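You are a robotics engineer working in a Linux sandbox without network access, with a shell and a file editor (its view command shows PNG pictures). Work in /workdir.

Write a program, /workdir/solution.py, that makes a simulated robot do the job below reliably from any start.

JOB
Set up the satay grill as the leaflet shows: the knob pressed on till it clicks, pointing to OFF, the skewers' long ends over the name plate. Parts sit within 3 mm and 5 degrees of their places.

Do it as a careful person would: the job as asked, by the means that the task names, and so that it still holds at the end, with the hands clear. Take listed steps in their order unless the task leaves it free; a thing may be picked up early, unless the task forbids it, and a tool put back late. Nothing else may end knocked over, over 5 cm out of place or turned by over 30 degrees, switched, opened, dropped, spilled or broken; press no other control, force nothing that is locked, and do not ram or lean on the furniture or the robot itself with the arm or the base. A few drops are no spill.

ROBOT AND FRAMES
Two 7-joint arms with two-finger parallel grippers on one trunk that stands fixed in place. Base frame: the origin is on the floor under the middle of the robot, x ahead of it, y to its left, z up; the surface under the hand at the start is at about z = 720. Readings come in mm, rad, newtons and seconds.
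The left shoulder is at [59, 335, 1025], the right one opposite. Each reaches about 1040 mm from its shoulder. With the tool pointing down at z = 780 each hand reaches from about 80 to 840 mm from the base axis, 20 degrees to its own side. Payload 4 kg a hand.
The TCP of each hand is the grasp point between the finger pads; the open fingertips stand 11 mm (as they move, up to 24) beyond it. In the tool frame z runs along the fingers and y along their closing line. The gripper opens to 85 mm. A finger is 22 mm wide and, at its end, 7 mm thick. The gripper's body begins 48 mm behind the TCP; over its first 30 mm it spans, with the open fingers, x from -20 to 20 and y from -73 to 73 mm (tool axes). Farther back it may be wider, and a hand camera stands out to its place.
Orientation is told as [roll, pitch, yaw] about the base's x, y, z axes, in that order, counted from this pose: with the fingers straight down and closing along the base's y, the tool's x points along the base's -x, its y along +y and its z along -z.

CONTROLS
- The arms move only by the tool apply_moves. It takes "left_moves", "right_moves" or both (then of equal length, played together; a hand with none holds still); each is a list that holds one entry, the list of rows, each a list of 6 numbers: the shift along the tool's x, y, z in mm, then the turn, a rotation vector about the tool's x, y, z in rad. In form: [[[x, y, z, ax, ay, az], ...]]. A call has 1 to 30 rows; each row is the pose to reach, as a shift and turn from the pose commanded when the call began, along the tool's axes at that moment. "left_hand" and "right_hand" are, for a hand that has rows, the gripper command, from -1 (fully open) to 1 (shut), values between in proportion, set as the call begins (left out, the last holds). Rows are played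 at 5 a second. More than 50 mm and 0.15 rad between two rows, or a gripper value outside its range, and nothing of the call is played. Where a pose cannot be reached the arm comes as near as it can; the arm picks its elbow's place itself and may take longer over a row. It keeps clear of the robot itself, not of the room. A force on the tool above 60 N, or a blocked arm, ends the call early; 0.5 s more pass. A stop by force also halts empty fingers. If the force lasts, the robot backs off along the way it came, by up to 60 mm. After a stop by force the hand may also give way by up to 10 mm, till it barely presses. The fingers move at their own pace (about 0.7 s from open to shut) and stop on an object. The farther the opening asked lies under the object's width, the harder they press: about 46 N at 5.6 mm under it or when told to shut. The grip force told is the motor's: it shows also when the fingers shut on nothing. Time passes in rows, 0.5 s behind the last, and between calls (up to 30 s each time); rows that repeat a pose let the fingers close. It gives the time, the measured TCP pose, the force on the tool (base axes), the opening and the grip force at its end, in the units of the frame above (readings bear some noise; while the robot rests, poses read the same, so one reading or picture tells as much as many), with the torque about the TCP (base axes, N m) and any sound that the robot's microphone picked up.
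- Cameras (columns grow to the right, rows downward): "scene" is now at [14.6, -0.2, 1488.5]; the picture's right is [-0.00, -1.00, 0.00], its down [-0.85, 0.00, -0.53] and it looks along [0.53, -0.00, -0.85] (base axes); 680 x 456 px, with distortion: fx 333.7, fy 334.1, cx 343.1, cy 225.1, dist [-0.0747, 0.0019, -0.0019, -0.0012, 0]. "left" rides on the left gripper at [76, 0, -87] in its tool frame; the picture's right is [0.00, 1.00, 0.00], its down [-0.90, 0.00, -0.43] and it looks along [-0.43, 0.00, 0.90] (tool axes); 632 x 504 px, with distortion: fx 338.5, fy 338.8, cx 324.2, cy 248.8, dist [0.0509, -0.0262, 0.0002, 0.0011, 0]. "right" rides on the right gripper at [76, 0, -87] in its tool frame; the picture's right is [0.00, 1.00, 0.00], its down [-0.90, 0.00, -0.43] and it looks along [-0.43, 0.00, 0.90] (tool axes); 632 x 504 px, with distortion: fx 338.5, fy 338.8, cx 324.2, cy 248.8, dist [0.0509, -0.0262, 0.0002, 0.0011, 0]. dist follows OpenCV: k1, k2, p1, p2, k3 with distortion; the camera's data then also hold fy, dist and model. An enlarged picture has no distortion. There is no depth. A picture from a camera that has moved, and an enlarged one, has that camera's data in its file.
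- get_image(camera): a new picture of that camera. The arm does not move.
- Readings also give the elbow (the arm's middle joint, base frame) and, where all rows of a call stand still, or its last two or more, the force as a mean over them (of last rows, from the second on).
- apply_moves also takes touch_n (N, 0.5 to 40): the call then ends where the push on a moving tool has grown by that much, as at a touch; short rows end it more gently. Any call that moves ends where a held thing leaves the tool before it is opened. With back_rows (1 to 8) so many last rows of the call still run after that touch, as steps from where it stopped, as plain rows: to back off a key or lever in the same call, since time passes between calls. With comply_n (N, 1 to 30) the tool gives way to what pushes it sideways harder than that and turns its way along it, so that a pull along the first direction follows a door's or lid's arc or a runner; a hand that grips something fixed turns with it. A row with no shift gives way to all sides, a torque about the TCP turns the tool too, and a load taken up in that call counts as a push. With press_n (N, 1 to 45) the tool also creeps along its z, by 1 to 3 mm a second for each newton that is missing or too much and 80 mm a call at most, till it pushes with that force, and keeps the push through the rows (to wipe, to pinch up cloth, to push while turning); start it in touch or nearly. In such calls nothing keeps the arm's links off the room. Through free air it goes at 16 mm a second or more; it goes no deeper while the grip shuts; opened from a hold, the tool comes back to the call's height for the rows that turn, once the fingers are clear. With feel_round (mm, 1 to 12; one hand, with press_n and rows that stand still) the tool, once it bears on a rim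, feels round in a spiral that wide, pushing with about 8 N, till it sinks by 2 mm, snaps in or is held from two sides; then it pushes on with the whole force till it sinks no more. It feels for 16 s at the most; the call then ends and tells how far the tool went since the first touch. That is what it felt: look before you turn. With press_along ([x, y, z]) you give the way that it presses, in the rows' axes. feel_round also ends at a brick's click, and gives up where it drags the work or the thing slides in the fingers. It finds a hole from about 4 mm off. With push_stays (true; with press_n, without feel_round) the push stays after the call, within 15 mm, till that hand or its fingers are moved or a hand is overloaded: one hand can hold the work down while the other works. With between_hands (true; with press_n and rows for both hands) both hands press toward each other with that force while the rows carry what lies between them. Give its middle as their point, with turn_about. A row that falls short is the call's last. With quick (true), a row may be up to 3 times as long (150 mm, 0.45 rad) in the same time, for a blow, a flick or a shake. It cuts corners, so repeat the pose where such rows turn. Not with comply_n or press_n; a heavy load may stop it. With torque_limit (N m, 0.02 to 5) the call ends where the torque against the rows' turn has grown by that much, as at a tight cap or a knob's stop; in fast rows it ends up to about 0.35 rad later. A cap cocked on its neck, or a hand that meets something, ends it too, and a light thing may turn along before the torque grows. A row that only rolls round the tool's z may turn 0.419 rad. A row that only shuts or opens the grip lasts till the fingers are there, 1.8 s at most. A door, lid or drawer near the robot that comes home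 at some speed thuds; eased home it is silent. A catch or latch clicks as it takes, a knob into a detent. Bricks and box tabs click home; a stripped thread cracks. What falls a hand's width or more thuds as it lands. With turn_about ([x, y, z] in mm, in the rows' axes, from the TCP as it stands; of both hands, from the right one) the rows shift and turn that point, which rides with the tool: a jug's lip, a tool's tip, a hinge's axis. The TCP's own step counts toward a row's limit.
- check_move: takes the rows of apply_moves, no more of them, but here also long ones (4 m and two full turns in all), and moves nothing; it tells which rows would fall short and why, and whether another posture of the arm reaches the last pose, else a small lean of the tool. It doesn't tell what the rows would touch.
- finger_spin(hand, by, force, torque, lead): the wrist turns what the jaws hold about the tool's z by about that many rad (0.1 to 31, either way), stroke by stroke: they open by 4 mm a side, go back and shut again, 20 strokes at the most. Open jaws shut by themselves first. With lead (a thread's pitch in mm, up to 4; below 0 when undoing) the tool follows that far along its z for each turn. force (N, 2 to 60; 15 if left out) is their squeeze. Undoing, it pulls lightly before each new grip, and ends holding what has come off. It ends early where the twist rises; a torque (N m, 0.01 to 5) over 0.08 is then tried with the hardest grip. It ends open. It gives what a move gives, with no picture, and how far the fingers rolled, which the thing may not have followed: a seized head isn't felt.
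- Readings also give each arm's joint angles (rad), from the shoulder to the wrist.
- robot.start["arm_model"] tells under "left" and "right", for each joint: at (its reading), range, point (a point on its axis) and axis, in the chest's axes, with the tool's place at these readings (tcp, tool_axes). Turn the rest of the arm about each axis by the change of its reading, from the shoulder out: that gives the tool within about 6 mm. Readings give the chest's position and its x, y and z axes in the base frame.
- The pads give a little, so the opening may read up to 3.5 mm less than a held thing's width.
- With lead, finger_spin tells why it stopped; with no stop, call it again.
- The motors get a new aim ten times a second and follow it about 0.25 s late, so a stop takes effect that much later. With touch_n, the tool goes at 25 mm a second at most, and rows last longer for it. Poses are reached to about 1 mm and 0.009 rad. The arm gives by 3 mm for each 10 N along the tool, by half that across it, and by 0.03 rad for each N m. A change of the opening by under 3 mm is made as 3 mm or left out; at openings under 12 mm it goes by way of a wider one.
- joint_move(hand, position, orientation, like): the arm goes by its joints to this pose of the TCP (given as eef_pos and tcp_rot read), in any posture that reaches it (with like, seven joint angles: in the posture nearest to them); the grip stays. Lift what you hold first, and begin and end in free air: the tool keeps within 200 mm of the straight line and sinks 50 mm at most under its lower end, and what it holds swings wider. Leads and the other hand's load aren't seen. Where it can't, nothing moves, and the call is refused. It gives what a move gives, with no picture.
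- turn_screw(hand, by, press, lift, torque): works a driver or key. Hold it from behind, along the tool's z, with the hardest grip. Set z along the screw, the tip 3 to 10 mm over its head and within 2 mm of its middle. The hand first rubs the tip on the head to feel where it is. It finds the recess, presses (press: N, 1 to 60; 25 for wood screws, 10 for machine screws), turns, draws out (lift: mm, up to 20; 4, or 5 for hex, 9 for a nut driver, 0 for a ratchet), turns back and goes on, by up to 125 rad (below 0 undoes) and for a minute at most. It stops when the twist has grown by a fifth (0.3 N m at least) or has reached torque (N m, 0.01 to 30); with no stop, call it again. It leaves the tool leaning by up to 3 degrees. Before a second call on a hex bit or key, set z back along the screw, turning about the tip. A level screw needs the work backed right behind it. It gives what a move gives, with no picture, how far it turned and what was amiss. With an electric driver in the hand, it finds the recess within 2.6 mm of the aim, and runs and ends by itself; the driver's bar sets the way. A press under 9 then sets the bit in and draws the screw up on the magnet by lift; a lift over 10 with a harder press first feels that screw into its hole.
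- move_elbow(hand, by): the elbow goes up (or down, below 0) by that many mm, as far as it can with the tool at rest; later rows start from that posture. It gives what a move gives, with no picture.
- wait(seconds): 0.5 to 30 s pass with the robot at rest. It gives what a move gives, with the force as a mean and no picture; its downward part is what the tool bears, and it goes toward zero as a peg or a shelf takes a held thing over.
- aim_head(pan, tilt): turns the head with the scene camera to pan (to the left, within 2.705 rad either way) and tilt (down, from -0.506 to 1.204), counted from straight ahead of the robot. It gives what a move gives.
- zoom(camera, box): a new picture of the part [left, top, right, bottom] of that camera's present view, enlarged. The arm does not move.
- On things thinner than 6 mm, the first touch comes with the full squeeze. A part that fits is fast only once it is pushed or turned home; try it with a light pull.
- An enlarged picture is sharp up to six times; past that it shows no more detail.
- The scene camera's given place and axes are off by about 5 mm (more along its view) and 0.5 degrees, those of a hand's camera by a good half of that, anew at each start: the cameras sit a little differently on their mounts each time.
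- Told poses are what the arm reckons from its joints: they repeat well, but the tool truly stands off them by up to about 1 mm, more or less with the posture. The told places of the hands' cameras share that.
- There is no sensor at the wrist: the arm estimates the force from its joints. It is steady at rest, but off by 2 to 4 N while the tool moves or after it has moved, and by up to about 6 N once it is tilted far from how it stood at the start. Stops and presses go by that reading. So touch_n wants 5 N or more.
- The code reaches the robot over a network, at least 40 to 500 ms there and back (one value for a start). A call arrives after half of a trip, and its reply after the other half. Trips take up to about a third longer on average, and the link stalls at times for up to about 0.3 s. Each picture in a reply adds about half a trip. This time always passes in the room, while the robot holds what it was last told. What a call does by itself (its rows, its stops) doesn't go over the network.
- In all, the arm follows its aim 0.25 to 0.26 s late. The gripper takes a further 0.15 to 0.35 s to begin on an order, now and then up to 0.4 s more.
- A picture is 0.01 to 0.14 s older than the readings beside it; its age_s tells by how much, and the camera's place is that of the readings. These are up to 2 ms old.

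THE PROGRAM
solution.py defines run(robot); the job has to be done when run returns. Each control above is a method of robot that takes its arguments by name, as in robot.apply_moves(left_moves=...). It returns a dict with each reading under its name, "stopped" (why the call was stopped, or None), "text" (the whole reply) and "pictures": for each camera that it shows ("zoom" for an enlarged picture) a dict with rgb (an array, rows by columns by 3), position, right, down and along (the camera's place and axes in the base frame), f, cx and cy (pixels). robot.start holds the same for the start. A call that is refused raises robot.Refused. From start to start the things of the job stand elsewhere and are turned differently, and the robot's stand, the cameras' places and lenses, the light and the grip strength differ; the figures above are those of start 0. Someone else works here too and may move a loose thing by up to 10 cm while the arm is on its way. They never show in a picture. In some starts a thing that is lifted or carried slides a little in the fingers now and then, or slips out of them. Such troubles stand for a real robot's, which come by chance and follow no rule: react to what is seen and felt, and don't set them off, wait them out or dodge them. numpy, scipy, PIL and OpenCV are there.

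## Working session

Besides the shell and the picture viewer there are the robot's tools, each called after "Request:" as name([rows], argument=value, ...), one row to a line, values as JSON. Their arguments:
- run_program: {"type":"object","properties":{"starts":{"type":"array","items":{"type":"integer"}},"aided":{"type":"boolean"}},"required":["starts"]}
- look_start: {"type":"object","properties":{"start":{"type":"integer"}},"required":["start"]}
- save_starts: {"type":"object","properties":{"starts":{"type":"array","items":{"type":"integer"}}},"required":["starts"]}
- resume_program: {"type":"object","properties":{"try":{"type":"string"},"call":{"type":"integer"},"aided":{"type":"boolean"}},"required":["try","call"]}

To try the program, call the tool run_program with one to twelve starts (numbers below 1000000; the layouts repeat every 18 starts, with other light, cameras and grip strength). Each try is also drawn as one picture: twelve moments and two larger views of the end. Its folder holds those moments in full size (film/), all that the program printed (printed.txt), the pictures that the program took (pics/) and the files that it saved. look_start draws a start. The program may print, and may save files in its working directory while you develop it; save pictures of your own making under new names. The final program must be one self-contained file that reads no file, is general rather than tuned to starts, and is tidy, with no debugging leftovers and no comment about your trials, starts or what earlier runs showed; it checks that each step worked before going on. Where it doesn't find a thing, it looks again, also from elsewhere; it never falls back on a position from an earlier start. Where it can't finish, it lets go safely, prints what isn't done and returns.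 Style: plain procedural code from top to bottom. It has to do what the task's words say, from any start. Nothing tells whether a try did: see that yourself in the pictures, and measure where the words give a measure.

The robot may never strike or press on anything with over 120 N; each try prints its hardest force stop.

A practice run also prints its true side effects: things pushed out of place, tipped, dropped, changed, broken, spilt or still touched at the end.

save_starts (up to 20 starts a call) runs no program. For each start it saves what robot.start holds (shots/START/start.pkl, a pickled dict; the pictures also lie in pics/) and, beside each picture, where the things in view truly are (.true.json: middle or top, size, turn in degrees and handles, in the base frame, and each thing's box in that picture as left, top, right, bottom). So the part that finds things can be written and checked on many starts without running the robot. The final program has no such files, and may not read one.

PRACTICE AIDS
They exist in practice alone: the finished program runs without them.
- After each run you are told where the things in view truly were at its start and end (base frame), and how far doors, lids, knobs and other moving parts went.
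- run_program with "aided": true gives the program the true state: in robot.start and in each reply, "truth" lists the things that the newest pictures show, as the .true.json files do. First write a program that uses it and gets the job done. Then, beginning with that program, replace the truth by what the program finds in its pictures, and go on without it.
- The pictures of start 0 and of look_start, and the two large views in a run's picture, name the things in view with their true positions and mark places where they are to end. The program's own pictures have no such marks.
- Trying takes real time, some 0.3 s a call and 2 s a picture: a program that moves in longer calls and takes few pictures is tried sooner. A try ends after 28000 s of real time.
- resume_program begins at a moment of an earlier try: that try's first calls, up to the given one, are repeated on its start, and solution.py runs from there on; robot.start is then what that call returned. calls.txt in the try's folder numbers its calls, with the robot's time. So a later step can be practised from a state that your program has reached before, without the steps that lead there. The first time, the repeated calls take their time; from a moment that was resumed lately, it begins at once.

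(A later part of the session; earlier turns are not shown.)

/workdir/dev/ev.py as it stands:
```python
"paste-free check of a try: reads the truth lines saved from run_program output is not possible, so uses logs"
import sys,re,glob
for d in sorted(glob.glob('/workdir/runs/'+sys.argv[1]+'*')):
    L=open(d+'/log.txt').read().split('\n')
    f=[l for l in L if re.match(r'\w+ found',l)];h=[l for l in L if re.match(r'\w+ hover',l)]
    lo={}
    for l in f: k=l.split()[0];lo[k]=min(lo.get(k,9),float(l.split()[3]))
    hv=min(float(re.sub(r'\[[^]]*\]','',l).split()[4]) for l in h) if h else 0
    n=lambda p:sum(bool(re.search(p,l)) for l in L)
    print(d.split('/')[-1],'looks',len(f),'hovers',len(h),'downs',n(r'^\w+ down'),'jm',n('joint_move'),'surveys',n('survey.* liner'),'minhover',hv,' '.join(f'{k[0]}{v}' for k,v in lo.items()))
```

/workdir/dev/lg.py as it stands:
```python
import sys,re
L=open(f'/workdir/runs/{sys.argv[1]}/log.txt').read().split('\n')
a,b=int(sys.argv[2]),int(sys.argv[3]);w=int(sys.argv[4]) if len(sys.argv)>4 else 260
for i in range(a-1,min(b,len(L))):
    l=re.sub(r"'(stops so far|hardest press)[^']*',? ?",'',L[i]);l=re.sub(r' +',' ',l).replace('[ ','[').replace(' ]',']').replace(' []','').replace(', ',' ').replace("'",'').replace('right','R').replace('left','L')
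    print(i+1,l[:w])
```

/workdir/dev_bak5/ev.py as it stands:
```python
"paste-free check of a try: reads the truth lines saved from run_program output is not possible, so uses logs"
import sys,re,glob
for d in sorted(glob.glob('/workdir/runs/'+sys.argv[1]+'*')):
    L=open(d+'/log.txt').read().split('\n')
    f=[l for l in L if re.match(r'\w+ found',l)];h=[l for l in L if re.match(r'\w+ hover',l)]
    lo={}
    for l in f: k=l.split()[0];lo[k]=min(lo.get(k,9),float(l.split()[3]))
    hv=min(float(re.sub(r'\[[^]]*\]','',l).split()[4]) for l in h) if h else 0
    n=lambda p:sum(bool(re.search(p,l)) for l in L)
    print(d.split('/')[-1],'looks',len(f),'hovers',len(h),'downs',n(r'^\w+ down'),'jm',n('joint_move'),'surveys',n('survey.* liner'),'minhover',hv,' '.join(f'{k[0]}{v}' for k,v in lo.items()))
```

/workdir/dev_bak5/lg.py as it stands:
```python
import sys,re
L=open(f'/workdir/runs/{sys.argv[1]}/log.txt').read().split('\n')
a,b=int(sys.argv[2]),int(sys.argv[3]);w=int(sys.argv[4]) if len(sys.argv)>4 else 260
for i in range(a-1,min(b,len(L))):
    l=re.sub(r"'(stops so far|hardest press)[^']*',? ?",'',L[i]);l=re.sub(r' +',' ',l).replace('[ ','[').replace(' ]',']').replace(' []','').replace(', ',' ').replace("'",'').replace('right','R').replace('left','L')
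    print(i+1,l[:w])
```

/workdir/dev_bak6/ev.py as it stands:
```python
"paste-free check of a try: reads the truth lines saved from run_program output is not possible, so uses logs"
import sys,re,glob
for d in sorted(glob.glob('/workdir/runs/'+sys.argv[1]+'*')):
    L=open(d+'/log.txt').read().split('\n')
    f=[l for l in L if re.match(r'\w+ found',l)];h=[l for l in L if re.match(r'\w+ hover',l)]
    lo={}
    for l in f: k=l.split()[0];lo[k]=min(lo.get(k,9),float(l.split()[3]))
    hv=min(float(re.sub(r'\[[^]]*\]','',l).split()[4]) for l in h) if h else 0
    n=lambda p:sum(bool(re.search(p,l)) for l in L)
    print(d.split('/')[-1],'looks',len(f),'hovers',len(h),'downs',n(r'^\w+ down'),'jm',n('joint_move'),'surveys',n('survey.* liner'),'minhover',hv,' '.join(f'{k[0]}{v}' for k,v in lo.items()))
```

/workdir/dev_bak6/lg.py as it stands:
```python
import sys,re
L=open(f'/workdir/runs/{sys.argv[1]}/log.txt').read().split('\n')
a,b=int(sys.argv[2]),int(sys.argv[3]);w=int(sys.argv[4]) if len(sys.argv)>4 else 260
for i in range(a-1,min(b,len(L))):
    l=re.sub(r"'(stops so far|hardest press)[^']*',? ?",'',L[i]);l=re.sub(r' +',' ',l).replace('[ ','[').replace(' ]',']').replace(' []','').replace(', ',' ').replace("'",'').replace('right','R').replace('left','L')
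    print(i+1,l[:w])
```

Request:
run_program(starts=[102,120,121,122,123,124,125,126,127,128,129,130])

```text
start 102: the program ran to its end; ended at 815 s after 344 calls; force stops 0; side effects: none; picture: runs/026_start102/film.png
truly, at the start (base frame, mm): drip liner middle [554.0, -445.0, 744.0], turned -157.0 degrees; burner tube middle [439.0, 30.0, 756.0], turned -90.0 degrees; flame tent middle [475.0, -301.0, 751.0], turned 0.0 degrees; flame tent middle [585.0, -301.0, 751.0], turned 0.0 degrees; flame tent middle [718.0, -297.0, 751.0], turned -175.0 degrees; notched rail middle [526.0, 20.0, 748.0], turned -90.0 degrees; notched rail middle [483.0, 20.0, 748.0], turned -90.0 degrees; satay skewer middle [460.0, 300.0, 748.0], turned 0.0 degrees; satay skewer middle [510.0, 300.0, 748.0], turned 0.0 degrees; satay skewer middle [560.0, 300.0, 748.0], turned 0.0 degrees; satay skewer middle [610.0, 300.0, 748.0], turned 0.0 degrees; satay skewer middle [660.0, 300.0, 748.0], turned 0.0 degrees; satay skewer middle [710.0, 300.0, 748.0], turned 0.0 degrees; grill knob middle [493.0, -166.0, 749.0], turned 104.0 degrees; grill body middle [635.0, -44.0, 784.0], turned -90.0 degrees; grill board middle [585.0, -30.0, 739.0], turned -90.0 degrees
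truly, at the end (base frame, mm): drip liner middle [635.0, -5.0, 764.0], turned -90.0 degrees; burner tube middle [635.0, -6.0, 782.0], turned -90.0 degrees; flame tent middle [635.0, 80.0, 809.0], turned -90.0 degrees; flame tent middle [635.0, -5.0, 809.0], turned 90.0 degrees; flame tent middle [635.0, -89.0, 809.0], turned -90.0 degrees; notched rail middle [573.0, -5.0, 833.0], turned -90.0 degrees; notched rail middle [697.0, -6.0, 833.0], turned -90.0 degrees; satay skewer middle [616.0, -100.0, 838.0], turned -91.0 degrees; satay skewer middle [616.0, -62.0, 837.0], turned -91.0 degrees; satay skewer middle [617.0, -24.0, 838.0], turned -91.0 degrees; satay skewer middle [615.0, 14.0, 837.0], turned -90.0 degrees; satay skewer middle [617.0, 52.0, 837.0], turned -91.0 degrees; satay skewer middle [616.0, 89.0, 837.0], turned -90.0 degrees; grill knob middle [575.0, -177.0, 829.0], turned -90.0 degrees; leaf platter middle [585.0, 301.0, 737.0], turned -90.0 degrees; grill body middle [635.0, -44.0, 784.0], turned -90.0 degrees
Done: the grill is set up as the leaflet shows.

start 120: the program ran to its end; ended at 866 s after 343 calls; force stops 0; side effects: none; picture: runs/026_start120/film.png
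truly, at the start (base frame, mm): drip liner middle [554.0, -445.0, 744.0], turned -157.0 degrees; burner tube middle [439.0, 30.0, 756.0], turned -90.0 degrees; flame tent middle [475.0, -301.0, 751.0], turned 0.0 degrees; flame tent middle [585.0, -301.0, 751.0], turned 0.0 degrees; flame tent middle [718.0, -297.0, 751.0], turned -175.0 degrees; notched rail middle [526.0, 20.0, 748.0], turned -90.0 degrees; notched rail middle [483.0, 20.0, 748.0], turned -90.0 degrees; satay skewer middle [460.0, 300.0, 748.0], turned 0.0 degrees; satay skewer middle [510.0, 300.0, 748.0], turned 0.0 degrees; satay skewer middle [560.0, 300.0, 748.0], turned 0.0 degrees; satay skewer middle [610.0, 300.0, 748.0], turned 0.0 degrees; satay skewer middle [660.0, 300.0, 748.0], turned 0.0 degrees; satay skewer middle [710.0, 300.0, 748.0], turned 0.0 degrees; grill knob middle [493.0, -166.0, 749.0], turned 104.0 degrees; grill body middle [635.0, -44.0, 784.0], turned -90.0 degrees; leaf platter middle [585.0, 301.0, 737.0], turned -90.0 degrees
truly, at the end (base frame, mm): drip liner middle [635.0, -6.0, 764.0], turned -90.0 degrees; burner tube middle [635.0, -6.0, 782.0], turned -90.0 degrees; flame tent middle [635.0, 79.0, 809.0], turned 90.0 degrees; flame tent middle [635.0, -6.0, 809.0], turned 90.0 degrees; flame tent middle [635.0, -89.0, 809.0], turned -90.0 degrees; notched rail middle [574.0, -5.0, 833.0], turned -90.0 degrees; notched rail middle [698.0, -5.0, 833.0], turned -90.0 degrees; satay skewer middle [615.0, -100.0, 838.0], turned -90.0 degrees; satay skewer middle [616.0, -62.0, 838.0], turned -90.0 degrees; satay skewer middle [616.0, -24.0, 838.0], turned -90.0 degrees; satay skewer middle [616.0, 14.0, 837.0], turned -90.0 degrees; satay skewer middle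 [617.0, 52.0, 838.0], turned -90.0 degrees; satay skewer middle [617.0, 90.0, 837.0], turned -90.0 degrees; grill knob middle [575.0, -177.0, 829.0], turned -90.0 degrees; leaf platter middle [585.0, 301.0, 737.0], turned -90.0 degrees; grill body middle [635.0, -44.0, 784.0], turned -90.0 degrees
NOTE 154.8 heard: thud
Done: the grill is set up as the leaflet shows.

start 121: the program ran to its end; ended at 837 s after 341 calls; force stops 0; side effects: none; picture: runs/026_start121/film.png
truly, at the start (base frame, mm): drip liner middle [604.0, -442.0, 744.0], turned 169.0 degrees; burner tube middle [489.0, 30.0, 756.0], turned -90.0 degrees; flame tent middle [506.0, -303.0, 751.0], turned -66.0 degrees; flame tent middle [635.0, -301.0, 751.0], turned 0.0 degrees; flame tent middle [745.0, -301.0, 751.0], turned 0.0 degrees; notched rail middle [576.0, 20.0, 748.0], turned -90.0 degrees; notched rail middle [533.0, 20.0, 748.0], turned -90.0 degrees; satay skewer middle [510.0, 300.0, 748.0], turned 0.0 degrees; satay skewer middle [560.0, 300.0, 748.0], turned 0.0 degrees; satay skewer middle [610.0, 300.0, 748.0], turned 0.0 degrees; satay skewer middle [660.0, 300.0, 748.0], turned 0.0 degrees; satay skewer middle [710.0, 300.0, 748.0], turned 0.0 degrees; satay skewer middle [760.0, 300.0, 748.0], turned 0.0 degrees; grill knob middle [488.0, -176.0, 749.0], turned -113.0 degrees; grill body middle [685.0, -44.0, 784.0], turned -90.0 degrees
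truly, at the end (base frame, mm): drip liner middle [685.0, -5.0, 764.0], turned -90.0 degrees; burner tube middle [685.0, -5.0, 782.0], turned -90.0 degrees; flame tent middle [685.0, 79.0, 809.0], turned 90.0 degrees; flame tent middle [685.0, -5.0, 809.0], turned 90.0 degrees; flame tent middle [685.0, -89.0, 809.0], turned 90.0 degrees; notched rail middle [623.0, -5.0, 833.0], turned -90.0 degrees; notched rail middle [747.0, -6.0, 833.0], turned -90.0 degrees; satay skewer middle [665.0, -100.0, 838.0], turned -90.0 degrees; satay skewer middle [665.0, -62.0, 838.0], turned -90.0 degrees; satay skewer middle [666.0, -25.0, 838.0], turned -90.0 degrees; satay skewer middle [665.0, 13.0, 838.0], turned -90.0 degrees; satay skewer middle [666.0, 51.0, 838.0], turned -90.0 degrees; satay skewer middle [666.0, 89.0, 838.0], turned -89.0 degrees; grill knob middle [625.0, -177.0, 829.0], turned -90.0 degrees; leaf platter middle [635.0, 301.0, 737.0], turned -90.0 degrees
Done: the grill is set up as the leaflet shows.

start 122: the program ran to its end; ended at 823 s after 352 calls; force stops 1, the hardest at 70 N; side effects: none; picture: runs/026_start122/film.png
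truly, at the start (base frame, mm): drip liner middle [512.0, -476.0, 743.0], turned 7.0 degrees; burner tube middle [339.0, 30.0, 756.0], turned -90.0 degrees; flame tent middle [375.0, -301.0, 751.0], turned 0.0 degrees; flame tent middle [485.0, -301.0, 751.0], turned 0.0 degrees; flame tent middle [595.0, -301.0, 751.0], turned 0.0 degrees; notched rail middle [426.0, 20.0, 748.0], turned -90.0 degrees; notched rail middle [383.0, 20.0, 748.0], turned -90.0 degrees; satay skewer middle [360.0, 300.0, 748.0], turned 0.0 degrees; satay skewer middle [410.0, 300.0, 748.0], turned 0.0 degrees; satay skewer middle [460.0, 300.0, 748.0], turned 0.0 degrees; satay skewer middle [510.0, 300.0, 748.0], turned 0.0 degrees; satay skewer middle [560.0, 300.0, 748.0], turned 0.0 degrees; satay skewer middle [610.0, 300.0, 748.0], turned 0.0 degrees; grill knob middle [330.0, -173.0, 749.0], turned 159.0 degrees; grill body middle [535.0, -44.0, 784.0], turned -90.0 degrees; leaf platter middle [485.0, 301.0, 737.0], turned -90.0 degrees
truly, at the end (base frame, mm): drip liner middle [536.0, -6.0, 764.0], turned 90.0 degrees; burner tube middle [535.0, -5.0, 782.0], turned -90.0 degrees; flame tent middle [535.0, 79.0, 809.0], turned 90.0 degrees; flame tent middle [535.0, -5.0, 809.0], turned 90.0 degrees; flame tent middle [535.0, -89.0, 809.0], turned 90.0 degrees; notched rail middle [474.0, -5.0, 833.0], turned -90.0 degrees; notched rail middle [598.0, -5.0, 833.0], turned -90.0 degrees; satay skewer middle [516.0, -101.0, 837.0], turned -90.0 degrees; satay skewer middle [516.0, -61.0, 837.0], turned -90.0 degrees; satay skewer middle [516.0, -24.0, 837.0], turned -90.0 degrees; satay skewer middle [515.0, 13.0, 837.0], turned -90.0 degrees; satay skewer middle [517.0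, 52.0, 837.0], turned -90.0 degrees; satay skewer middle [516.0, 89.0, 837.0], turned -90.0 degrees; grill knob middle [475.0, -177.0, 829.0], turned -90.0 degrees; leaf platter middle [485.0, 301.0, 737.0], turned -90.0 degrees; grill body middle [535.0, -44.0, 784.0], turned -90.0 degrees
liner SLID 19 [ 3.4  -0.94 -4.51] [-0.01 -3.41 -0.1 ]
liner SLID 20 [-3.17  0.22  0.54] [0.01 2.38 0.1 ]
burner SLID 25 [-1.35 -0.07 -1.19] [ 0.52 -3.9  -0.03]
rail NOT lifted #44
Done: the grill is set up as the leaflet shows.

start 123: the program ran to its end; ended at 786 s after 338 calls; force stops 0; side effects: none; picture: runs/026_start123/film.png
truly, at the start (base frame, mm): drip liner middle [485.0, -425.0, 744.0], turned 0.0 degrees; burner tube middle [339.0, 30.0, 756.0], turned -90.0 degrees; flame tent middle [375.0, -301.0, 751.0], turned 0.0 degrees; flame tent middle [485.0, -301.0, 751.0], turned 0.0 degrees; flame tent middle [595.0, -301.0, 751.0], turned 0.0 degrees; notched rail middle [426.0, 20.0, 748.0], turned -90.0 degrees; notched rail middle [383.0, 20.0, 748.0], turned -90.0 degrees; satay skewer middle [360.0, 300.0, 748.0], turned 0.0 degrees; satay skewer middle [410.0, 300.0, 748.0], turned 0.0 degrees; satay skewer middle [460.0, 300.0, 748.0], turned 0.0 degrees; satay skewer middle [510.0, 300.0, 748.0], turned 0.0 degrees; satay skewer middle [560.0, 300.0, 748.0], turned 0.0 degrees; satay skewer middle [610.0, 300.0, 748.0], turned 0.0 degrees; grill knob middle [381.0, -159.0, 749.0], turned 171.0 degrees; grill body middle [535.0, -44.0, 784.0], turned -90.0 degrees; grill board middle [485.0, -30.0, 739.0], turned -90.0 degrees
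truly, at the end (base frame, mm): drip liner middle [535.0, -5.0, 764.0], turned 90.0 degrees; burner tube middle [535.0, -5.0, 782.0], turned -90.0 degrees; flame tent middle [536.0, 79.0, 809.0], turned 90.0 degrees; flame tent middle [535.0, -6.0, 809.0], turned 90.0 degrees; flame tent middle [535.0, -90.0, 809.0], turned 90.0 degrees; notched rail middle [473.0, -5.0, 833.0], turned -90.0 degrees; notched rail middle [597.0, -6.0, 833.0], turned -90.0 degrees; satay skewer middle [516.0, -100.0, 838.0], turned -90.0 degrees; satay skewer middle [516.0, -62.0, 838.0], turned -90.0 degrees; satay skewer middle [516.0, -24.0, 838.0], turned -90.0 degrees; satay skewer middle [517.0, 14.0, 838.0], turned -90.0 degrees; satay skewer middle [517.0, 52.0, 838.0], turned -90.0 degrees; satay skewer middle [516.0, 90.0, 838.0], turned -90.0 degrees; grill knob middle [475.0, -177.0, 829.0], turned -90.0 degrees; leaf platter middle [485.0, 301.0, 737.0], turned -90.0 degrees; grill body middle [535.0, -44.0, 784.0], turned -90.0 degrees
Done: the grill is set up as the leaflet shows.

start 124: the program ran to its end; ended at 876 s after 345 calls; force stops 0; side effects: none; picture: runs/026_start124/film.png
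truly, at the start (base frame, mm): drip liner middle [535.0, -425.0, 744.0], turned 0.0 degrees; burner tube middle [389.0, 30.0, 756.0], turned -90.0 degrees; flame tent middle [425.0, -301.0, 751.0], turned 0.0 degrees; flame tent middle [535.0, -301.0, 751.0], turned 0.0 degrees; flame tent middle [645.0, -301.0, 751.0], turned 0.0 degrees; notched rail middle [476.0, 20.0, 748.0], turned -90.0 degrees; notched rail middle [433.0, 20.0, 748.0], turned -90.0 degrees; satay skewer middle [410.0, 300.0, 748.0], turned 0.0 degrees; satay skewer middle [460.0, 300.0, 748.0], turned 0.0 degrees; satay skewer middle [510.0, 300.0, 748.0], turned 0.0 degrees; satay skewer middle [560.0, 300.0, 748.0], turned 0.0 degrees; satay skewer middle [610.0, 300.0, 748.0], turned 0.0 degrees; satay skewer middle [660.0, 300.0, 748.0], turned 0.0 degrees; grill knob middle [410.0, -151.0, 749.0], turned -57.0 degrees; grill body middle [585.0, -44.0, 784.0], turned -90.0 degrees; leaf platter middle [535.0, 301.0, 737.0], turned -90.0 degrees
truly, at the end (base frame, mm): drip liner middle [585.0, -5.0, 764.0], turned 90.0 degrees; burner tube middle [585.0, -5.0, 782.0], turned -90.0 degrees; flame tent middle [584.0, 79.0, 809.0], turned 90.0 degrees; flame tent middle [585.0, -6.0, 809.0], turned 90.0 degrees; flame tent middle [585.0, -90.0, 809.0], turned 90.0 degrees; notched rail middle [523.0, -5.0, 833.0], turned -90.0 degrees; notched rail middle [648.0, -5.0, 833.0], turned -90.0 degrees; satay skewer middle [565.0, -100.0, 838.0], turned -90.0 degrees; satay skewer middle [565.0, -61.0, 838.0], turned -90.0 degrees; satay skewer middle [566.0, -24.0, 838.0], turned -90.0 degrees; satay skewer middle [566.0, 14.0, 838.0], turned -90.0 degrees; satay skewer middle [566.0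, 52.0, 838.0], turned -90.0 degrees; satay skewer middle [565.0, 90.0, 838.0], turned -90.0 degrees; grill knob middle [525.0, -177.0, 829.0], turned -90.0 degrees; leaf platter middle [535.0, 301.0, 737.0], turned -90.0 degrees; grill body middle [585.0, -44.0, 784.0], turned -90.0 degrees
Done: the grill is set up as the leaflet shows.

start 125: the program ran to its end; ended at 800 s after 344 calls; force stops 0; side effects: none; picture: runs/026_start125/film.png
truly, at the start (base frame, mm): drip liner middle [635.0, -425.0, 744.0], turned 0.0 degrees; burner tube middle [489.0, 30.0, 756.0], turned -90.0 degrees; flame tent middle [500.0, -273.0, 751.0], turned -162.0 degrees; flame tent middle [635.0, -301.0, 751.0], turned 0.0 degrees; flame tent middle [745.0, -301.0, 751.0], turned 0.0 degrees; notched rail middle [576.0, 20.0, 748.0], turned -90.0 degrees; notched rail middle [533.0, 20.0, 748.0], turned -90.0 degrees; satay skewer middle [510.0, 300.0, 748.0], turned 0.0 degrees; satay skewer middle [560.0, 300.0, 748.0], turned 0.0 degrees; satay skewer middle [610.0, 300.0, 748.0], turned 0.0 degrees; satay skewer middle [660.0, 300.0, 748.0], turned 0.0 degrees; satay skewer middle [710.0, 300.0, 748.0], turned 0.0 degrees; satay skewer middle [760.0, 300.0, 748.0], turned 0.0 degrees; grill knob middle [474.0, -163.0, 749.0], turned -97.0 degrees; grill body middle [685.0, -44.0, 784.0], turned -90.0 degrees; leaf platter middle [635.0, 301.0, 737.0], turned -90.0 degrees
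truly, at the end (base frame, mm): drip liner middle [685.0, -5.0, 764.0], turned 90.0 degrees; burner tube middle [685.0, -5.0, 782.0], turned -90.0 degrees; flame tent middle [684.0, 79.0, 809.0], turned 90.0 degrees; flame tent middle [684.0, -5.0, 809.0], turned 90.0 degrees; flame tent middle [685.0, -90.0, 809.0], turned 90.0 degrees; notched rail middle [622.0, -5.0, 833.0], turned -90.0 degrees; notched rail middle [747.0, -6.0, 833.0], turned -90.0 degrees; satay skewer middle [665.0, -100.0, 837.0], turned -90.0 degrees; satay skewer middle [665.0, -62.0, 837.0], turned -90.0 degrees; satay skewer middle [665.0, -24.0, 837.0], turned -90.0 degrees; satay skewer middle [665.0, 14.0, 837.0], turned -90.0 degrees; satay skewer middle [666.0, 51.0, 837.0], turned -90.0 degrees; satay skewer middle [665.0, 90.0, 837.0], turned -90.0 degrees; grill knob middle [625.0, -177.0, 829.0], turned -90.0 degrees; leaf platter middle [635.0, 301.0, 737.0], turned -90.0 degrees
liner SLID 19 [ 0.68  0.4  -2.84] [0.01 0.59 0.09]
tent NOT lifted #28
tent NOT lifted #35
Done: the grill is set up as the leaflet shows.

start 126: the program ran to its end; ended at 952 s after 393 calls; force stops 0; side effects: none; picture: runs/026_start126/film.png
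truly, at the start (base frame, mm): drip liner middle [581.0, -442.0, 744.0], turned 168.0 degrees; burner tube middle [389.0, 30.0, 756.0], turned -90.0 degrees; flame tent middle [400.0, -271.0, 751.0], turned 77.0 degrees; flame tent middle [535.0, -301.0, 751.0], turned 0.0 degrees; flame tent middle [645.0, -301.0, 751.0], turned 0.0 degrees; notched rail middle [476.0, 20.0, 748.0], turned -90.0 degrees; notched rail middle [433.0, 20.0, 748.0], turned -90.0 degrees; satay skewer middle [410.0, 300.0, 748.0], turned 0.0 degrees; satay skewer middle [460.0, 300.0, 748.0], turned 0.0 degrees; satay skewer middle [510.0, 300.0, 748.0], turned 0.0 degrees; satay skewer middle [560.0, 300.0, 748.0], turned 0.0 degrees; satay skewer middle [610.0, 300.0, 748.0], turned 0.0 degrees; satay skewer middle [660.0, 300.0, 748.0], turned 0.0 degrees; grill knob middle [356.0, -143.0, 742.0], turned 113.0 degrees; grill body middle [585.0, -44.0, 784.0], turned -90.0 degrees; leaf platter middle [535.0, 301.0, 737.0], turned -90.0 degrees
truly, at the end (base frame, mm): drip liner middle [585.0, -5.0, 764.0], turned -90.0 degrees; burner tube middle [585.0, -5.0, 782.0], turned -90.0 degrees; flame tent middle [585.0, 78.0, 809.0], turned 90.0 degrees; flame tent middle [586.0, -6.0, 809.0], turned 90.0 degrees; flame tent middle [586.0, -90.0, 809.0], turned 90.0 degrees; notched rail middle [524.0, -5.0, 833.0], turned -90.0 degrees; notched rail middle [647.0, -6.0, 833.0], turned -90.0 degrees; satay skewer middle [565.0, -100.0, 838.0], turned -90.0 degrees; satay skewer middle [566.0, -62.0, 838.0], turned -91.0 degrees; satay skewer middle [566.0, -24.0, 838.0], turned -90.0 degrees; satay skewer middle [566.0, 14.0, 838.0], turned -90.0 degrees; satay skewer middle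 [566.0, 51.0, 838.0], turned -90.0 degrees; satay skewer middle [566.0, 91.0, 838.0], turned -90.0 degrees; grill knob middle [525.0, -177.0, 829.0], turned -90.0 degrees; leaf platter middle [535.0, 301.0, 737.0], turned -90.0 degrees; grill body middle [585.0, -44.0, 784.0], turned -90.0 degrees
liner SLID 19 [-0.07 -0.16 -3.13] [0.04 0.47 0.03]
Done: the grill is set up as the leaflet shows.

start 127: the program ran to its end; ended at 905 s after 352 calls; force stops 0; side effects: none; picture: runs/026_start127/film.png
truly, at the start (base frame, mm): drip liner middle [606.0, -555.0, 744.0], turned -176.0 degrees; burner tube middle [489.0, -70.0, 756.0], turned -90.0 degrees; flame tent middle [525.0, -401.0, 751.0], turned 0.0 degrees; flame tent middle [635.0, -401.0, 751.0], turned 0.0 degrees; flame tent middle [745.0, -401.0, 751.0], turned 0.0 degrees; notched rail middle [576.0, -80.0, 748.0], turned -90.0 degrees; notched rail middle [533.0, -80.0, 748.0], turned -90.0 degrees; satay skewer middle [510.0, 200.0, 748.0], turned 0.0 degrees; satay skewer middle [560.0, 200.0, 748.0], turned 0.0 degrees; satay skewer middle [610.0, 200.0, 748.0], turned 0.0 degrees; satay skewer middle [660.0, 200.0, 748.0], turned 0.0 degrees; satay skewer middle [710.0, 200.0, 748.0], turned 0.0 degrees; satay skewer middle [760.0, 200.0, 748.0], turned 0.0 degrees; grill knob middle [479.0, -293.0, 749.0], turned 145.0 degrees; grill body middle [685.0, -144.0, 784.0], turned -90.0 degrees; grill board middle [635.0, -130.0, 739.0], turned -90.0 degrees
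truly, at the end (base frame, mm): drip liner middle [686.0, -105.0, 764.0], turned -90.0 degrees; burner tube middle [685.0, -106.0, 782.0], turned -90.0 degrees; flame tent middle [685.0, -20.0, 809.0], turned 90.0 degrees; flame tent middle [685.0, -105.0, 809.0], turned 90.0 degrees; flame tent middle [685.0, -189.0, 809.0], turned 90.0 degrees; notched rail middle [623.0, -105.0, 833.0], turned -90.0 degrees; notched rail middle [747.0, -105.0, 833.0], turned 90.0 degrees; satay skewer middle [664.0, -201.0, 837.0], turned -90.0 degrees; satay skewer middle [664.0, -163.0, 837.0], turned -90.0 degrees; satay skewer middle [664.0, -125.0, 837.0], turned -90.0 degrees; satay skewer middle [665.0, -86.0, 837.0], turned -89.0 degrees; satay skewer middle [665.0, -49.0, 837.0], turned -90.0 degrees; satay skewer middle [667.0, -10.0, 837.0], turned -89.0 degrees; grill knob middle [625.0, -277.0, 829.0], turned -90.0 degrees; grill body middle [685.0, -144.0, 784.0], turned -90.0 degrees; leaf platter middle [635.0, 201.0, 737.0], turned -90.0 degrees
Done: the grill is set up as the leaflet shows.

start 128: the program ran to its end; ended at 896 s after 335 calls; force stops 0; side effects: none; picture: runs/026_start128/film.png
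truly, at the start (base frame, mm): drip liner middle [585.0, -525.0, 744.0], turned 0.0 degrees; burner tube middle [439.0, -70.0, 756.0], turned -90.0 degrees; flame tent middle [448.0, -375.0, 751.0], turned 5.0 degrees; flame tent middle [585.0, -401.0, 751.0], turned 0.0 degrees; flame tent middle [695.0, -401.0, 751.0], turned 0.0 degrees; notched rail middle [526.0, -80.0, 748.0], turned -90.0 degrees; notched rail middle [483.0, -80.0, 748.0], turned -90.0 degrees; satay skewer middle [460.0, 200.0, 748.0], turned 0.0 degrees; satay skewer middle [510.0, 200.0, 748.0], turned 0.0 degrees; satay skewer middle [560.0, 200.0, 748.0], turned 0.0 degrees; satay skewer middle [610.0, 200.0, 748.0], turned 0.0 degrees; satay skewer middle [660.0, 200.0, 748.0], turned 0.0 degrees; satay skewer middle [710.0, 200.0, 748.0], turned 0.0 degrees; grill knob middle [727.0, -505.0, 749.0], turned 151.0 degrees; grill body middle [635.0, -144.0, 784.0], turned -90.0 degrees; leaf platter middle [585.0, 201.0, 737.0], turned -90.0 degrees
truly, at the end (base frame, mm): drip liner middle [636.0, -105.0, 764.0], turned 90.0 degrees; burner tube middle [635.0, -106.0, 782.0], turned -90.0 degrees; flame tent middle [635.0, -21.0, 809.0], turned 90.0 degrees; flame tent middle [635.0, -106.0, 809.0], turned 90.0 degrees; flame tent middle [635.0, -190.0, 809.0], turned 90.0 degrees; notched rail middle [574.0, -105.0, 833.0], turned -90.0 degrees; notched rail middle [697.0, -106.0, 833.0], turned -90.0 degrees; satay skewer middle [615.0, -200.0, 838.0], turned -90.0 degrees; satay skewer middle [615.0, -162.0, 838.0], turned -90.0 degrees; satay skewer middle [616.0, -124.0, 838.0], turned -90.0 degrees; satay skewer middle [616.0, -87.0, 838.0], turned -91.0 degrees; satay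 skewer middle [616.0, -48.0, 838.0], turned -90.0 degrees; satay skewer middle [616.0, -10.0, 838.0], turned -90.0 degrees; grill knob middle [575.0, -277.0, 829.0], turned -90.0 degrees; grill body middle [635.0, -144.0, 784.0], turned -90.0 degrees; leaf platter middle [585.0, 201.0, 737.0], turned -90.0 degrees
tent SLID 43 [-0.17  0.47 -4.87] [ 0.01  0.24 -0.08]
Done: the grill is set up as the leaflet shows.

start 129: the program ran to its end; ended at 794 s after 340 calls; force stops 0; side effects: none; picture: runs/026_start129/film.png
truly, at the start (base frame, mm): drip liner middle [489.0, -425.0, 744.0], turned -3.0 degrees; burner tube middle [389.0, 30.0, 756.0], turned -90.0 degrees; flame tent middle [425.0, -301.0, 751.0], turned 0.0 degrees; flame tent middle [535.0, -301.0, 751.0], turned 0.0 degrees; flame tent middle [653.0, -413.0, 751.0], turned 164.0 degrees; notched rail middle [476.0, 20.0, 748.0], turned -90.0 degrees; notched rail middle [433.0, 20.0, 748.0], turned -90.0 degrees; satay skewer middle [410.0, 300.0, 748.0], turned 0.0 degrees; satay skewer middle [460.0, 300.0, 748.0], turned 0.0 degrees; satay skewer middle [510.0, 300.0, 748.0], turned 0.0 degrees; satay skewer middle [560.0, 300.0, 748.0], turned 0.0 degrees; satay skewer middle [610.0, 300.0, 748.0], turned 0.0 degrees; satay skewer middle [660.0, 300.0, 748.0], turned 0.0 degrees; grill knob middle [444.0, -156.0, 749.0], turned 165.0 degrees; grill body middle [585.0, -44.0, 784.0], turned -90.0 degrees; grill board middle [535.0, -30.0, 739.0], turned -90.0 degrees
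truly, at the end (base frame, mm): drip liner middle [585.0, -5.0, 764.0], turned 90.0 degrees; burner tube middle [585.0, -5.0, 782.0], turned -90.0 degrees; flame tent middle [585.0, 79.0, 809.0], turned 90.0 degrees; flame tent middle [585.0, -5.0, 809.0], turned 90.0 degrees; flame tent middle [585.0, -89.0, 809.0], turned -90.0 degrees; notched rail middle [524.0, -5.0, 833.0], turned -90.0 degrees; notched rail middle [647.0, -5.0, 833.0], turned -90.0 degrees; satay skewer middle [566.0, -100.0, 838.0], turned -90.0 degrees; satay skewer middle [566.0, -62.0, 838.0], turned -91.0 degrees; satay skewer middle [567.0, -24.0, 838.0], turned -90.0 degrees; satay skewer middle [567.0, 13.0, 838.0], turned -91.0 degrees; satay skewer middle [567.0, 52.0, 838.0], turned -90.0 degrees; satay skewer middle [567.0, 90.0, 838.0], turned -90.0 degrees; grill knob middle [525.0, -177.0, 829.0], turned -90.0 degrees; leaf platter middle [535.0, 301.0, 737.0], turned -90.0 degrees; grill body middle [585.0, -44.0, 784.0], turned -90.0 degrees
Done: the grill is set up as the leaflet shows.

start 130: the program ran to its end; ended at 946 s after 333 calls; force stops 0; side effects: none; picture: runs/026_start130/film.png
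truly, at the start (base frame, mm): drip liner middle [518.0, -453.0, 744.0], turned -170.0 degrees; burner tube middle [389.0, 30.0, 756.0], turned -90.0 degrees; flame tent middle [425.0, -301.0, 751.0], turned 0.0 degrees; flame tent middle [535.0, -301.0, 751.0], turned 0.0 degrees; flame tent middle [645.0, -301.0, 751.0], turned 0.0 degrees; notched rail middle [476.0, 20.0, 748.0], turned -90.0 degrees; notched rail middle [433.0, 20.0, 748.0], turned -90.0 degrees; satay skewer middle [410.0, 300.0, 748.0], turned 0.0 degrees; satay skewer middle [460.0, 300.0, 748.0], turned 0.0 degrees; satay skewer middle [510.0, 300.0, 748.0], turned 0.0 degrees; satay skewer middle [560.0, 300.0, 748.0], turned 0.0 degrees; satay skewer middle [610.0, 300.0, 748.0], turned 0.0 degrees; satay skewer middle [660.0, 300.0, 748.0], turned 0.0 degrees; grill knob middle [425.0, -207.0, 749.0], turned -4.0 degrees; grill body middle [585.0, -44.0, 784.0], turned -90.0 degrees; leaf platter middle [535.0, 301.0, 737.0], turned -90.0 degrees
truly, at the end (base frame, mm): drip liner middle [586.0, -5.0, 764.0], turned -90.0 degrees; burner tube middle [585.0, -6.0, 782.0], turned -90.0 degrees; flame tent middle [585.0, 78.0, 809.0], turned 90.0 degrees; flame tent middle [585.0, -5.0, 809.0], turned 90.0 degrees; flame tent middle [584.0, -89.0, 809.0], turned 90.0 degrees; notched rail middle [523.0, -4.0, 833.0], turned -90.0 degrees; notched rail middle [647.0, -5.0, 833.0], turned -90.0 degrees; satay skewer middle [565.0, -100.0, 838.0], turned -90.0 degrees; satay skewer middle [565.0, -62.0, 838.0], turned -90.0 degrees; satay skewer middle [565.0, -24.0, 837.0], turned -90.0 degrees; satay skewer middle [566.0, 14.0, 837.0], turned -90.0 degrees; satay skewer middle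 [565.0, 52.0, 837.0], turned -91.0 degrees; satay skewer middle [564.0, 91.0, 837.0], turned -91.0 degrees; grill knob middle [525.0, -177.0, 829.0], turned -90.0 degrees; leaf platter middle [535.0, 301.0, 737.0], turned -90.0 degrees; grill body middle [585.0, -44.0, 784.0], turned -90.0 degrees
Done: the grill is set up as the leaflet shows.
```

```bash
cd /workdir; python3 dev/ev.py 026; n=$(grep -n -i -E "stopped in row.*force|above 60" runs/026_start122/log.txt | head -1 | cut -d: -f1); echo $n; python3 dev/lg.py 026_start122 $((n-8)) $((n+8)) 420; n=$(grep -n thud runs/026_start120/log.txt | head -1 | cut -d: -f1); python3 dev/lg.py 026_start120 $((n-8)) $((n+5)) 300
```

```text
026_start102 looks 29 hovers 15 downs 14 jm 3 surveys 1 minhover 0.92 l0.76 b0.56 t0.56 r0.5 k0.55 s0.48
026_start120 looks 31 hovers 16 downs 14 jm 3 surveys 1 minhover 0.95 l0.8 b0.49 t0.49 r0.42 k0.45 s0.41
026_start121 looks 28 hovers 14 downs 14 jm 10 surveys 1 minhover 0.86 l0.81 b0.54 t0.54 r0.46 k0.5 s0.52
026_start122 looks 30 hovers 15 downs 14 jm 9 surveys 1 minhover 0.92 l0.63 b0.61 t0.49 r0.5 k0.52 s0.46
026_start123 looks 29 hovers 14 downs 14 jm 9 surveys 1 minhover 0.95 l0.76 b0.53 t0.43 r0.43 k0.44 s0.59
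026_start124 looks 29 hovers 15 downs 15 jm 2 surveys 1 minhover 0.77 l0.77 b0.52 t0.51 r0.43 k0.46 s0.52
026_start125 looks 30 hovers 16 downs 14 jm 0 surveys 1 minhover 0.97 l0.75 b0.44 t0.48 r0.4 k0.44 s0.45
026_start126 looks 33 hovers 16 downs 14 jm 32 surveys 1 minhover 0.88 l0.78 b0.47 t0.48 r0.43 k0.43 s0.59
026_start127 looks 29 hovers 15 downs 15 jm 5 surveys 1 minhover 0.89 l0.81 b0.41 t0.44 r0.4 k0.47 s0.46
026_start128 looks 29 hovers 15 downs 14 jm 5 surveys 1 minhover 0.92 l0.78 b0.55 t0.48 r0.44 k0.5 s0.56
026_start129 looks 30 hovers 15 downs 14 jm 10 surveys 1 minhover 0.92 l0.76 b0.5 t0.5 r0.49 k0.44 s0.62
026_start130 looks 28 hovers 14 downs 14 jm 5 surveys 1 minhover 0.88 l0.81 b0.58 t0.55 r0.51 k0.5 s0.5
286
278 knob held #58 [-0.06 -0.12 0.28] [-0.02 -0.2 0.01] [0.67 0.66 0.65] 
279 knob grill #58 [0.24 -0.12 0.06] [-0. -0. -0.05] [0.57 1306.73]
280  [540.0] R n=4 {touch_n: 12} pos [476.0 -176.5 869.3] rot [0.001 0.0 3.139] F [-0.3 0.2 -0.2] w 12.1 45.6 elb -261.2 q [0.36 0.52 0.01 1.78 -0. 0.84 -0.35]
281  [542.1] R n=8 {touch_n: 9} pos [476.1 -176.6 855.3] rot [0.001 -0.002 3.139] F [-0.2 -1.2 3.1] w 12.1 46.2 elb -257.9 q [0.36 0.55 0.01 1.8 -0. 0.8 -0.35]
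282 knob down #58 [0.32 0.19 0.71] [-0.07 -0.13 0.1]
283  [544.7] R n=10 {press_n: 20 press_along: [0.004207292143682747 0.0003020949683885186 0.9999911036761517]} pos [476.1 -176.7 855.1] rot [0.001 0.0 3.139] F [-4.5 -3.1 20.2] w 12.1 45.4 elb -257.9 q [0.36 0.55 0.01 1.8 -0. 0.8 -0.35]
284  [547.2] R n=10 {press_n: 32 press_along: [0.004207292143682747 0.0003020949683885186 0.9999911036761517]} pos [475.6 -176.8 854.3] rot [0.001 0.0 3.139] F [-7.5 -4.6 30.2] w 12.1 45.7 elb -258.1 q [0.36 0.55 0.01 1.8 -0. 0.79 -0.35] [heard: snap,]
285  [549.6] R n=5 {R_hand: 0.51} pos [475.6 -176.8 854.3] rot [0.0 0.0 3.139] F [0.6 -0.9 -0.2] w 20.9 0.0 elb -259.0 q [0.36 0.55 0.01 1.8 -0. 0.79 -0.35]
286  [550.7] R n=10 {touch_n: 15} pos [476.3 -176.5 852.4] rot [0.0 -0.002 3.139] F [1.9 -0.6 0.5] w 20.9 0.0 elb -257.9 q [0.35 0.55 0.01 1.8 -0.01 0.79 -0.35] ["stopped in row 3 (R hand): the force on the tool changed by as much as was asked; the commanded pose now lies on the rows line as far along as the tool got"]
287  [552.9] R n=8 {R_hand: -1.0} pos [472.9 -177.0 895.6] rot [-0.002 0.0 3.138] F [-0.3 -1.1 0.0] w 85.1 0.1 elb -267.9 q [0.36 0.48 0.01 1.76 -0. 0.91 -0.35]
288 knob found #59 0.52 [0.49 0.14 0.24] [-0.27 0. -0.99] 
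289 == knob located #59 [0.56 0.07 0.3] [-0.27 0. -1.05] cpu 176.6
290 knob grill #59 [0.3 0.15 -0.15] [0. 0. -0.04] [0.67 1499.28]
291  [558.9] R n=16 {R_hand: -1.0} pos [330.3 -300.1 1000.3] rot [-0.004 0.002 -1.569] F [1.6 -1.0 0.7] w 85.1 0.1 elb -334.8 q [-0.08 -0.02 -0.18 2.04 -0. 1.13 1.48]
292  [565.1] L n=27 {L_hand: -1.0} pos [359.9 314.8 851.0] rot [-0.002 -0.002 -1.566] F [0.4 -1.2 0.5] w 85.1 0.0 elb 243.1 q [0.63 0.37 0.75 2.27 -0.43 0.64 -1.14]
293 skewer found #60 0.67 [0.14 0.2 -1.11] [0. 0.06 0.08] 
294 == skewer located #60 [176.74 -419.31 -89.2] [-0.01 0.01 90.26] cpu 178.6
59 liner hover #17 [-0.3 -0.13 -0.26] [0.01 0.08 0.08] 0.78 0.97 
60  [137.5] R n=6 {touch_n: 12} pos [553.8 -445.1 790.5] rot [0.008 0.004 -2.742] F [0.4 -0.5 1.1] w 22.9 0.1 elb -377.9 q [-0.15 0.76 0.13 1.63 -0.12 0.75 0.73] 
61  [138.8] R n=3 {touch_n: 12} pos [553.8 -445.1 790.6] rot [0.005 -0.005 -2.742] F [0.1 0.3 0.6] w 22.9 0.0 elb -378.0 q [-0.15 0.76 0.13 1.62 -0.12 0.76 0.73] 
62  [140.0] R n=3 {touch_n: 12} pos [553.8 -445.2 790.6] rot [-0.002 -0.002 -2.742] F [-0.5 0.4 0.5] w 22.9 0.0 elb -381.1 q [-0.16 0.77 0.12 1.62 -0.12 0.77 0.74] 
63  [142.4] R n=9 {touch_n: 9} pos [553.6 -445.3 766.1] rot [-0.002 -0.002 -2.742] F [0.3 -0.8 -0.3] w 22.9 0.1 elb -384.9 q [-0.16 0.81 0.12 1.63 -0.13 0.71 0.74] 
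64  [144.5] R n=5 {R_hand: 1.0} pos [553.7 -445.4 766.2] rot [-0.002 -0.002 -2.742] F [0.3 -1.3 -0.6] w 11.9 41.0 elb -384.9 q [-0.16 0.81 0.12 1.63 -0.13 0.71 0.74] 
65  [147.4] R n=11 {touch_n: 12} pos [553.8 -445.3 808.0] rot [-0.002 -0.002 -2.742] F [0.5 0.9 -3.3] w 11.9 40.5 elb -380.0 q [-0.16 0.74 0.12 1.61 -0.12 0.81 0.73] 
66 liner held #18 [0.23 0.33 -0.18] [0.02 0.11 0.1] [0.71 0.67 0.66] 
67  [154.8] R n=27 {} pos [553.9 -444.3 878.6] rot [-0.002 -0.002 -2.742] F [-0.2 0.9 -1.7] w 0.0 32.3 elb -373.0 q [-0.15 0.63 0.13 1.54 -0.09 0.98 0.71] [heard: thud stopped in row 6 (R hand): the held thing L the tool; the commanded pose is now the measured one]
68 NOTE 154.8 heard: thud
69  [156.8] R n=5 {R_hand: 0.51} pos [554.0 -444.2 878.5] rot [-0.002 -0.002 -2.742] F [0.2 0.3 -1.6] w 20.9 0.1 elb -373.1 q [-0.15 0.63 0.13 1.54 -0.09 0.98 0.71] 
70  [159.6] R n=10 {touch_n: 15} pos [554.6 -444.3 920.8] rot [-0.002 -0.002 -2.742] F [0.3 1.2 -2.3] w 20.9 0.1 elb -369.0 q [-0.15 0.58 0.13 1.48 -0.08 1.09 0.7] 
71  [163.5] R n=10 {R_hand: -1.0} pos [541.7 -429.7 855.2] rot [0.162 0.223 -2.724] F [0.9 0.5 0.3] w 85.3 0.0 elb -363.0 q [-0.14 0.51 0.09 1.93 -0.1 0.43 0.7] 
72 liner found #19 0.81 [0.33 -2.31 1.31] [-0.22 -0.25 1.6] 
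```

```bash
cd /workdir; grep -E "^(== )?(tent|knob|liner|burner) (found|located|down|held|hover)" runs/026_start126/log.txt | sed 's/  */ /g' | cut -c1-130 | head -70
```

```text
liner found #16 0.86 [ 0.62 0.1 -0.28] [0.12 0.19 0.06] 
== liner located #16 [436.89 -2.51 -18.58] [ 0.02 0.05 78.21] cpu 62.0
liner hover #17 [-0.04 0.09 -0.24] [0.06 0.13 0.03] 0.76 0.88 
liner held #18 [-0.07 -0.02 -0.67] [ 0.02 0.06 -0.12] [0.7 0.67 0.67] 
liner held #19 [-0.07 -0.16 -3.13] [0.04 0.47 0.03] [0.37 0.72 0.73] 
liner down #19 [0.2 0.32 0.73] [0.06 0.52 0.07]
liner found #20 0.78 [-0.44 0.46 0.55] [0.03 0.18 0.07] 
== liner located #20 [-0.11 0.8 0.89] [0.03 0.19 0.03] cpu 70.4
burner found #21 0.63 [ 0.66 -0.06 -0.2 ] [ 0.03 0.01 -0.33] 
== burner located #21 [ -34.08 -196.48 -26.17] [-0. -0.01 0.08] cpu 75.0
burner hover #22 [-0.33 -0.17 0.03] [-0. -0.02 -0.01] 0.66 1.05 
burner held #23 [ 0.18 -0.09 0.12] [-0.78 0.04 -0.07] [0.81 0.77 0.77] 
burner held #24 [-0.7 0.31 -0.34] [ 0.67 0.21 -0.06] [0.76 0.73 0.73] 
burner held #25 [ 0.51 -0.19 -0.81] [ 0.17 0.23 -0.12] [0.77 0.72 0.73] 
burner down #25 [-0.32 -0.51 -0.6 ] [-0.17 -0.05 -0.14]
burner found #26 0.47 [ 0.09 0.29 -0.36] [ 0. -0. -0.08] 
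== burner located #26 [-0.15 -0.26 -0.31] [ 0.01 0.02 -0.06] cpu 81.2
tent found #27 0.48 [ 0.33 0.42 -0.26] [-0.28 0.04 0.04] 
tent found #28 0.53 [ 0.2 -0.07 0.35] [ 0.02 -0.1 -0.03] 
== tent located #28 [ 349.29 -182.65 -57.41] [ 7.52 -8.99 166.9 ] cpu 86.8
tent hover #29 [-0.05 0.1 0.01] [-0.02 -0.01 0. ] 0.51 0.96 
tent held #30 [-0.72 -0.34 -0.54] [-0.03 2.37 -0.03] [0.42 0.4 0.44] 
tent found #31 0.5 [-1.7 15.77 -5.74] [-11.53 1.93 3.74] 
tent found #32 0.5 [-0.36 -0.05 -0.44] [ 0.13 0.15 -0.02] 
== tent located #32 [-345.66 200.93 -63.69] [-9.53 -0.28 -8.61] cpu 93.7
tent hover #33 [ 0.01 -0.14 0.03] [-0.05 -0. -0.01] 0.52 1.04 
tent held #34 [-0.15 -0.22 0.44] [-0.02 0.49 -0.01] [0.41 0.37 0.39] 
tent held #35 [-0.15 0.07 0.03] [-0.03 0.2 0.03] [0.39 0.35 0.36] 
tent down #35 [-0.22 -0.58 1.07] [ 0.07 -0.12 0.1 ]
tent found #36 0.48 [-0.54 -0.52 0.44] [-0.04 0.03 0.02] 
== tent located #36 [-0.4 0.48 0.35] [-0.04 0.03 0.05] cpu 97.3
tent found #37 0.64 [0.26 0.55 0.2 ] [-0.02 0.21 -0.03] 
== tent located #37 [295.97 -48.92 -57.26] [-0.01 0.07 90.07] cpu 99.5
tent hover #38 [-0.23 -0.05 0.11] [ 0.01 -0.01 -0.02] 0.61 0.96 
tent held #39 [ 0.06 0.17 -0.44] [ 0.05 -0.11 -0.09] [0.52 0.48 0.48] 
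tent held #40 [-0.16 -0.02 -0.2 ] [-0.01 0.1 -0.1 ] [0.41 0.37 0.37] 
tent down #40 [-0.12 -0.88 0.42] [-0.07 0.09 -0.06]
tent found #41 0.51 [-0.38 -1.32 0.05] [-0.06 0.03 -0.02] 
== tent located #41 [-0.18 -0.62 0.02] [-0.06 0.04 -0.04] cpu 103.3
tent found #42 0.61 [0.17 0.62 0.23] [ 0.06 0.2 -0.03] 
== tent located #42 [211.61 61.17 -57.3 ] [ 0.01 0.14 90.1 ] cpu 105.6
tent hover #43 [-0.22 0.28 0.08] [ 0.04 0.01 -0.04] 0.58 0.95 
tent held #44 [-0.01 -0.05 -0.19] [ 0.03 -0.12 -0.12] [0.53 0.5 0.5 ] 
tent held #45 [-0.33 -0.1 0.01] [-0.03 0.25 -0. ] [0.44 0.4 0.4 ] 
tent down #45 [ 0.02 -1.34 0.53] [-0.52 0.13 0.08]
tent found #46 0.53 [-0.38 -1.14 0.29] [-0.01 0.1 -0. ] 
== tent located #46 [-0.23 -1.05 0.46] [-0.01 0.1 0.02] cpu 109.2
knob found #57 0.56 [1.5 0.73 0.45] [ 3.27 -1.46 3.29] 
knob found #58 0.54 [ 0.29 0.2 -0.12] [ 0.56 -1. 0.58] 
== knob located #58 [-160.42 33.45 -84.65] [ 49.07 -12.35 -144.13] cpu 158.0
knob hover #59 [ 0.09 0.11 -0.15] [-0.02 0.06 -0.03] 0.62 1.16 
knob found #60 0.64 [-1. 0.04 -4.41] [-0.25 0.02 -1.71] 
== knob located #60 [-121.11 34.02 -80.95] [-0.14 0.03 -1.64] cpu 160.4
knob hover #61 [ 0.06 -0.02 -0.22] [-0.05 0.02 -0.05] 0.63 0.98 
knob held #62 [-0.56 0.13 -0.56] [ 0. 0.18 -0. ] [0.74 0.7 0.7 ] 
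knob held #63 [0.3 0.1 0.17] [-0. -0.15 -0.03] [0.62 0.58 0.58] 
knob down #63 [0.09 0.31 0.86] [ 0.11 0.04 -0.08]
knob found #64 0.43 [ 0.42 -0.34 0.22] [-0.09 -0.22 -1.78] 
== knob located #64 [ 0.59 -0.03 -0.2 ] [-0.08 -0.22 -1.82] cpu 163.5
```

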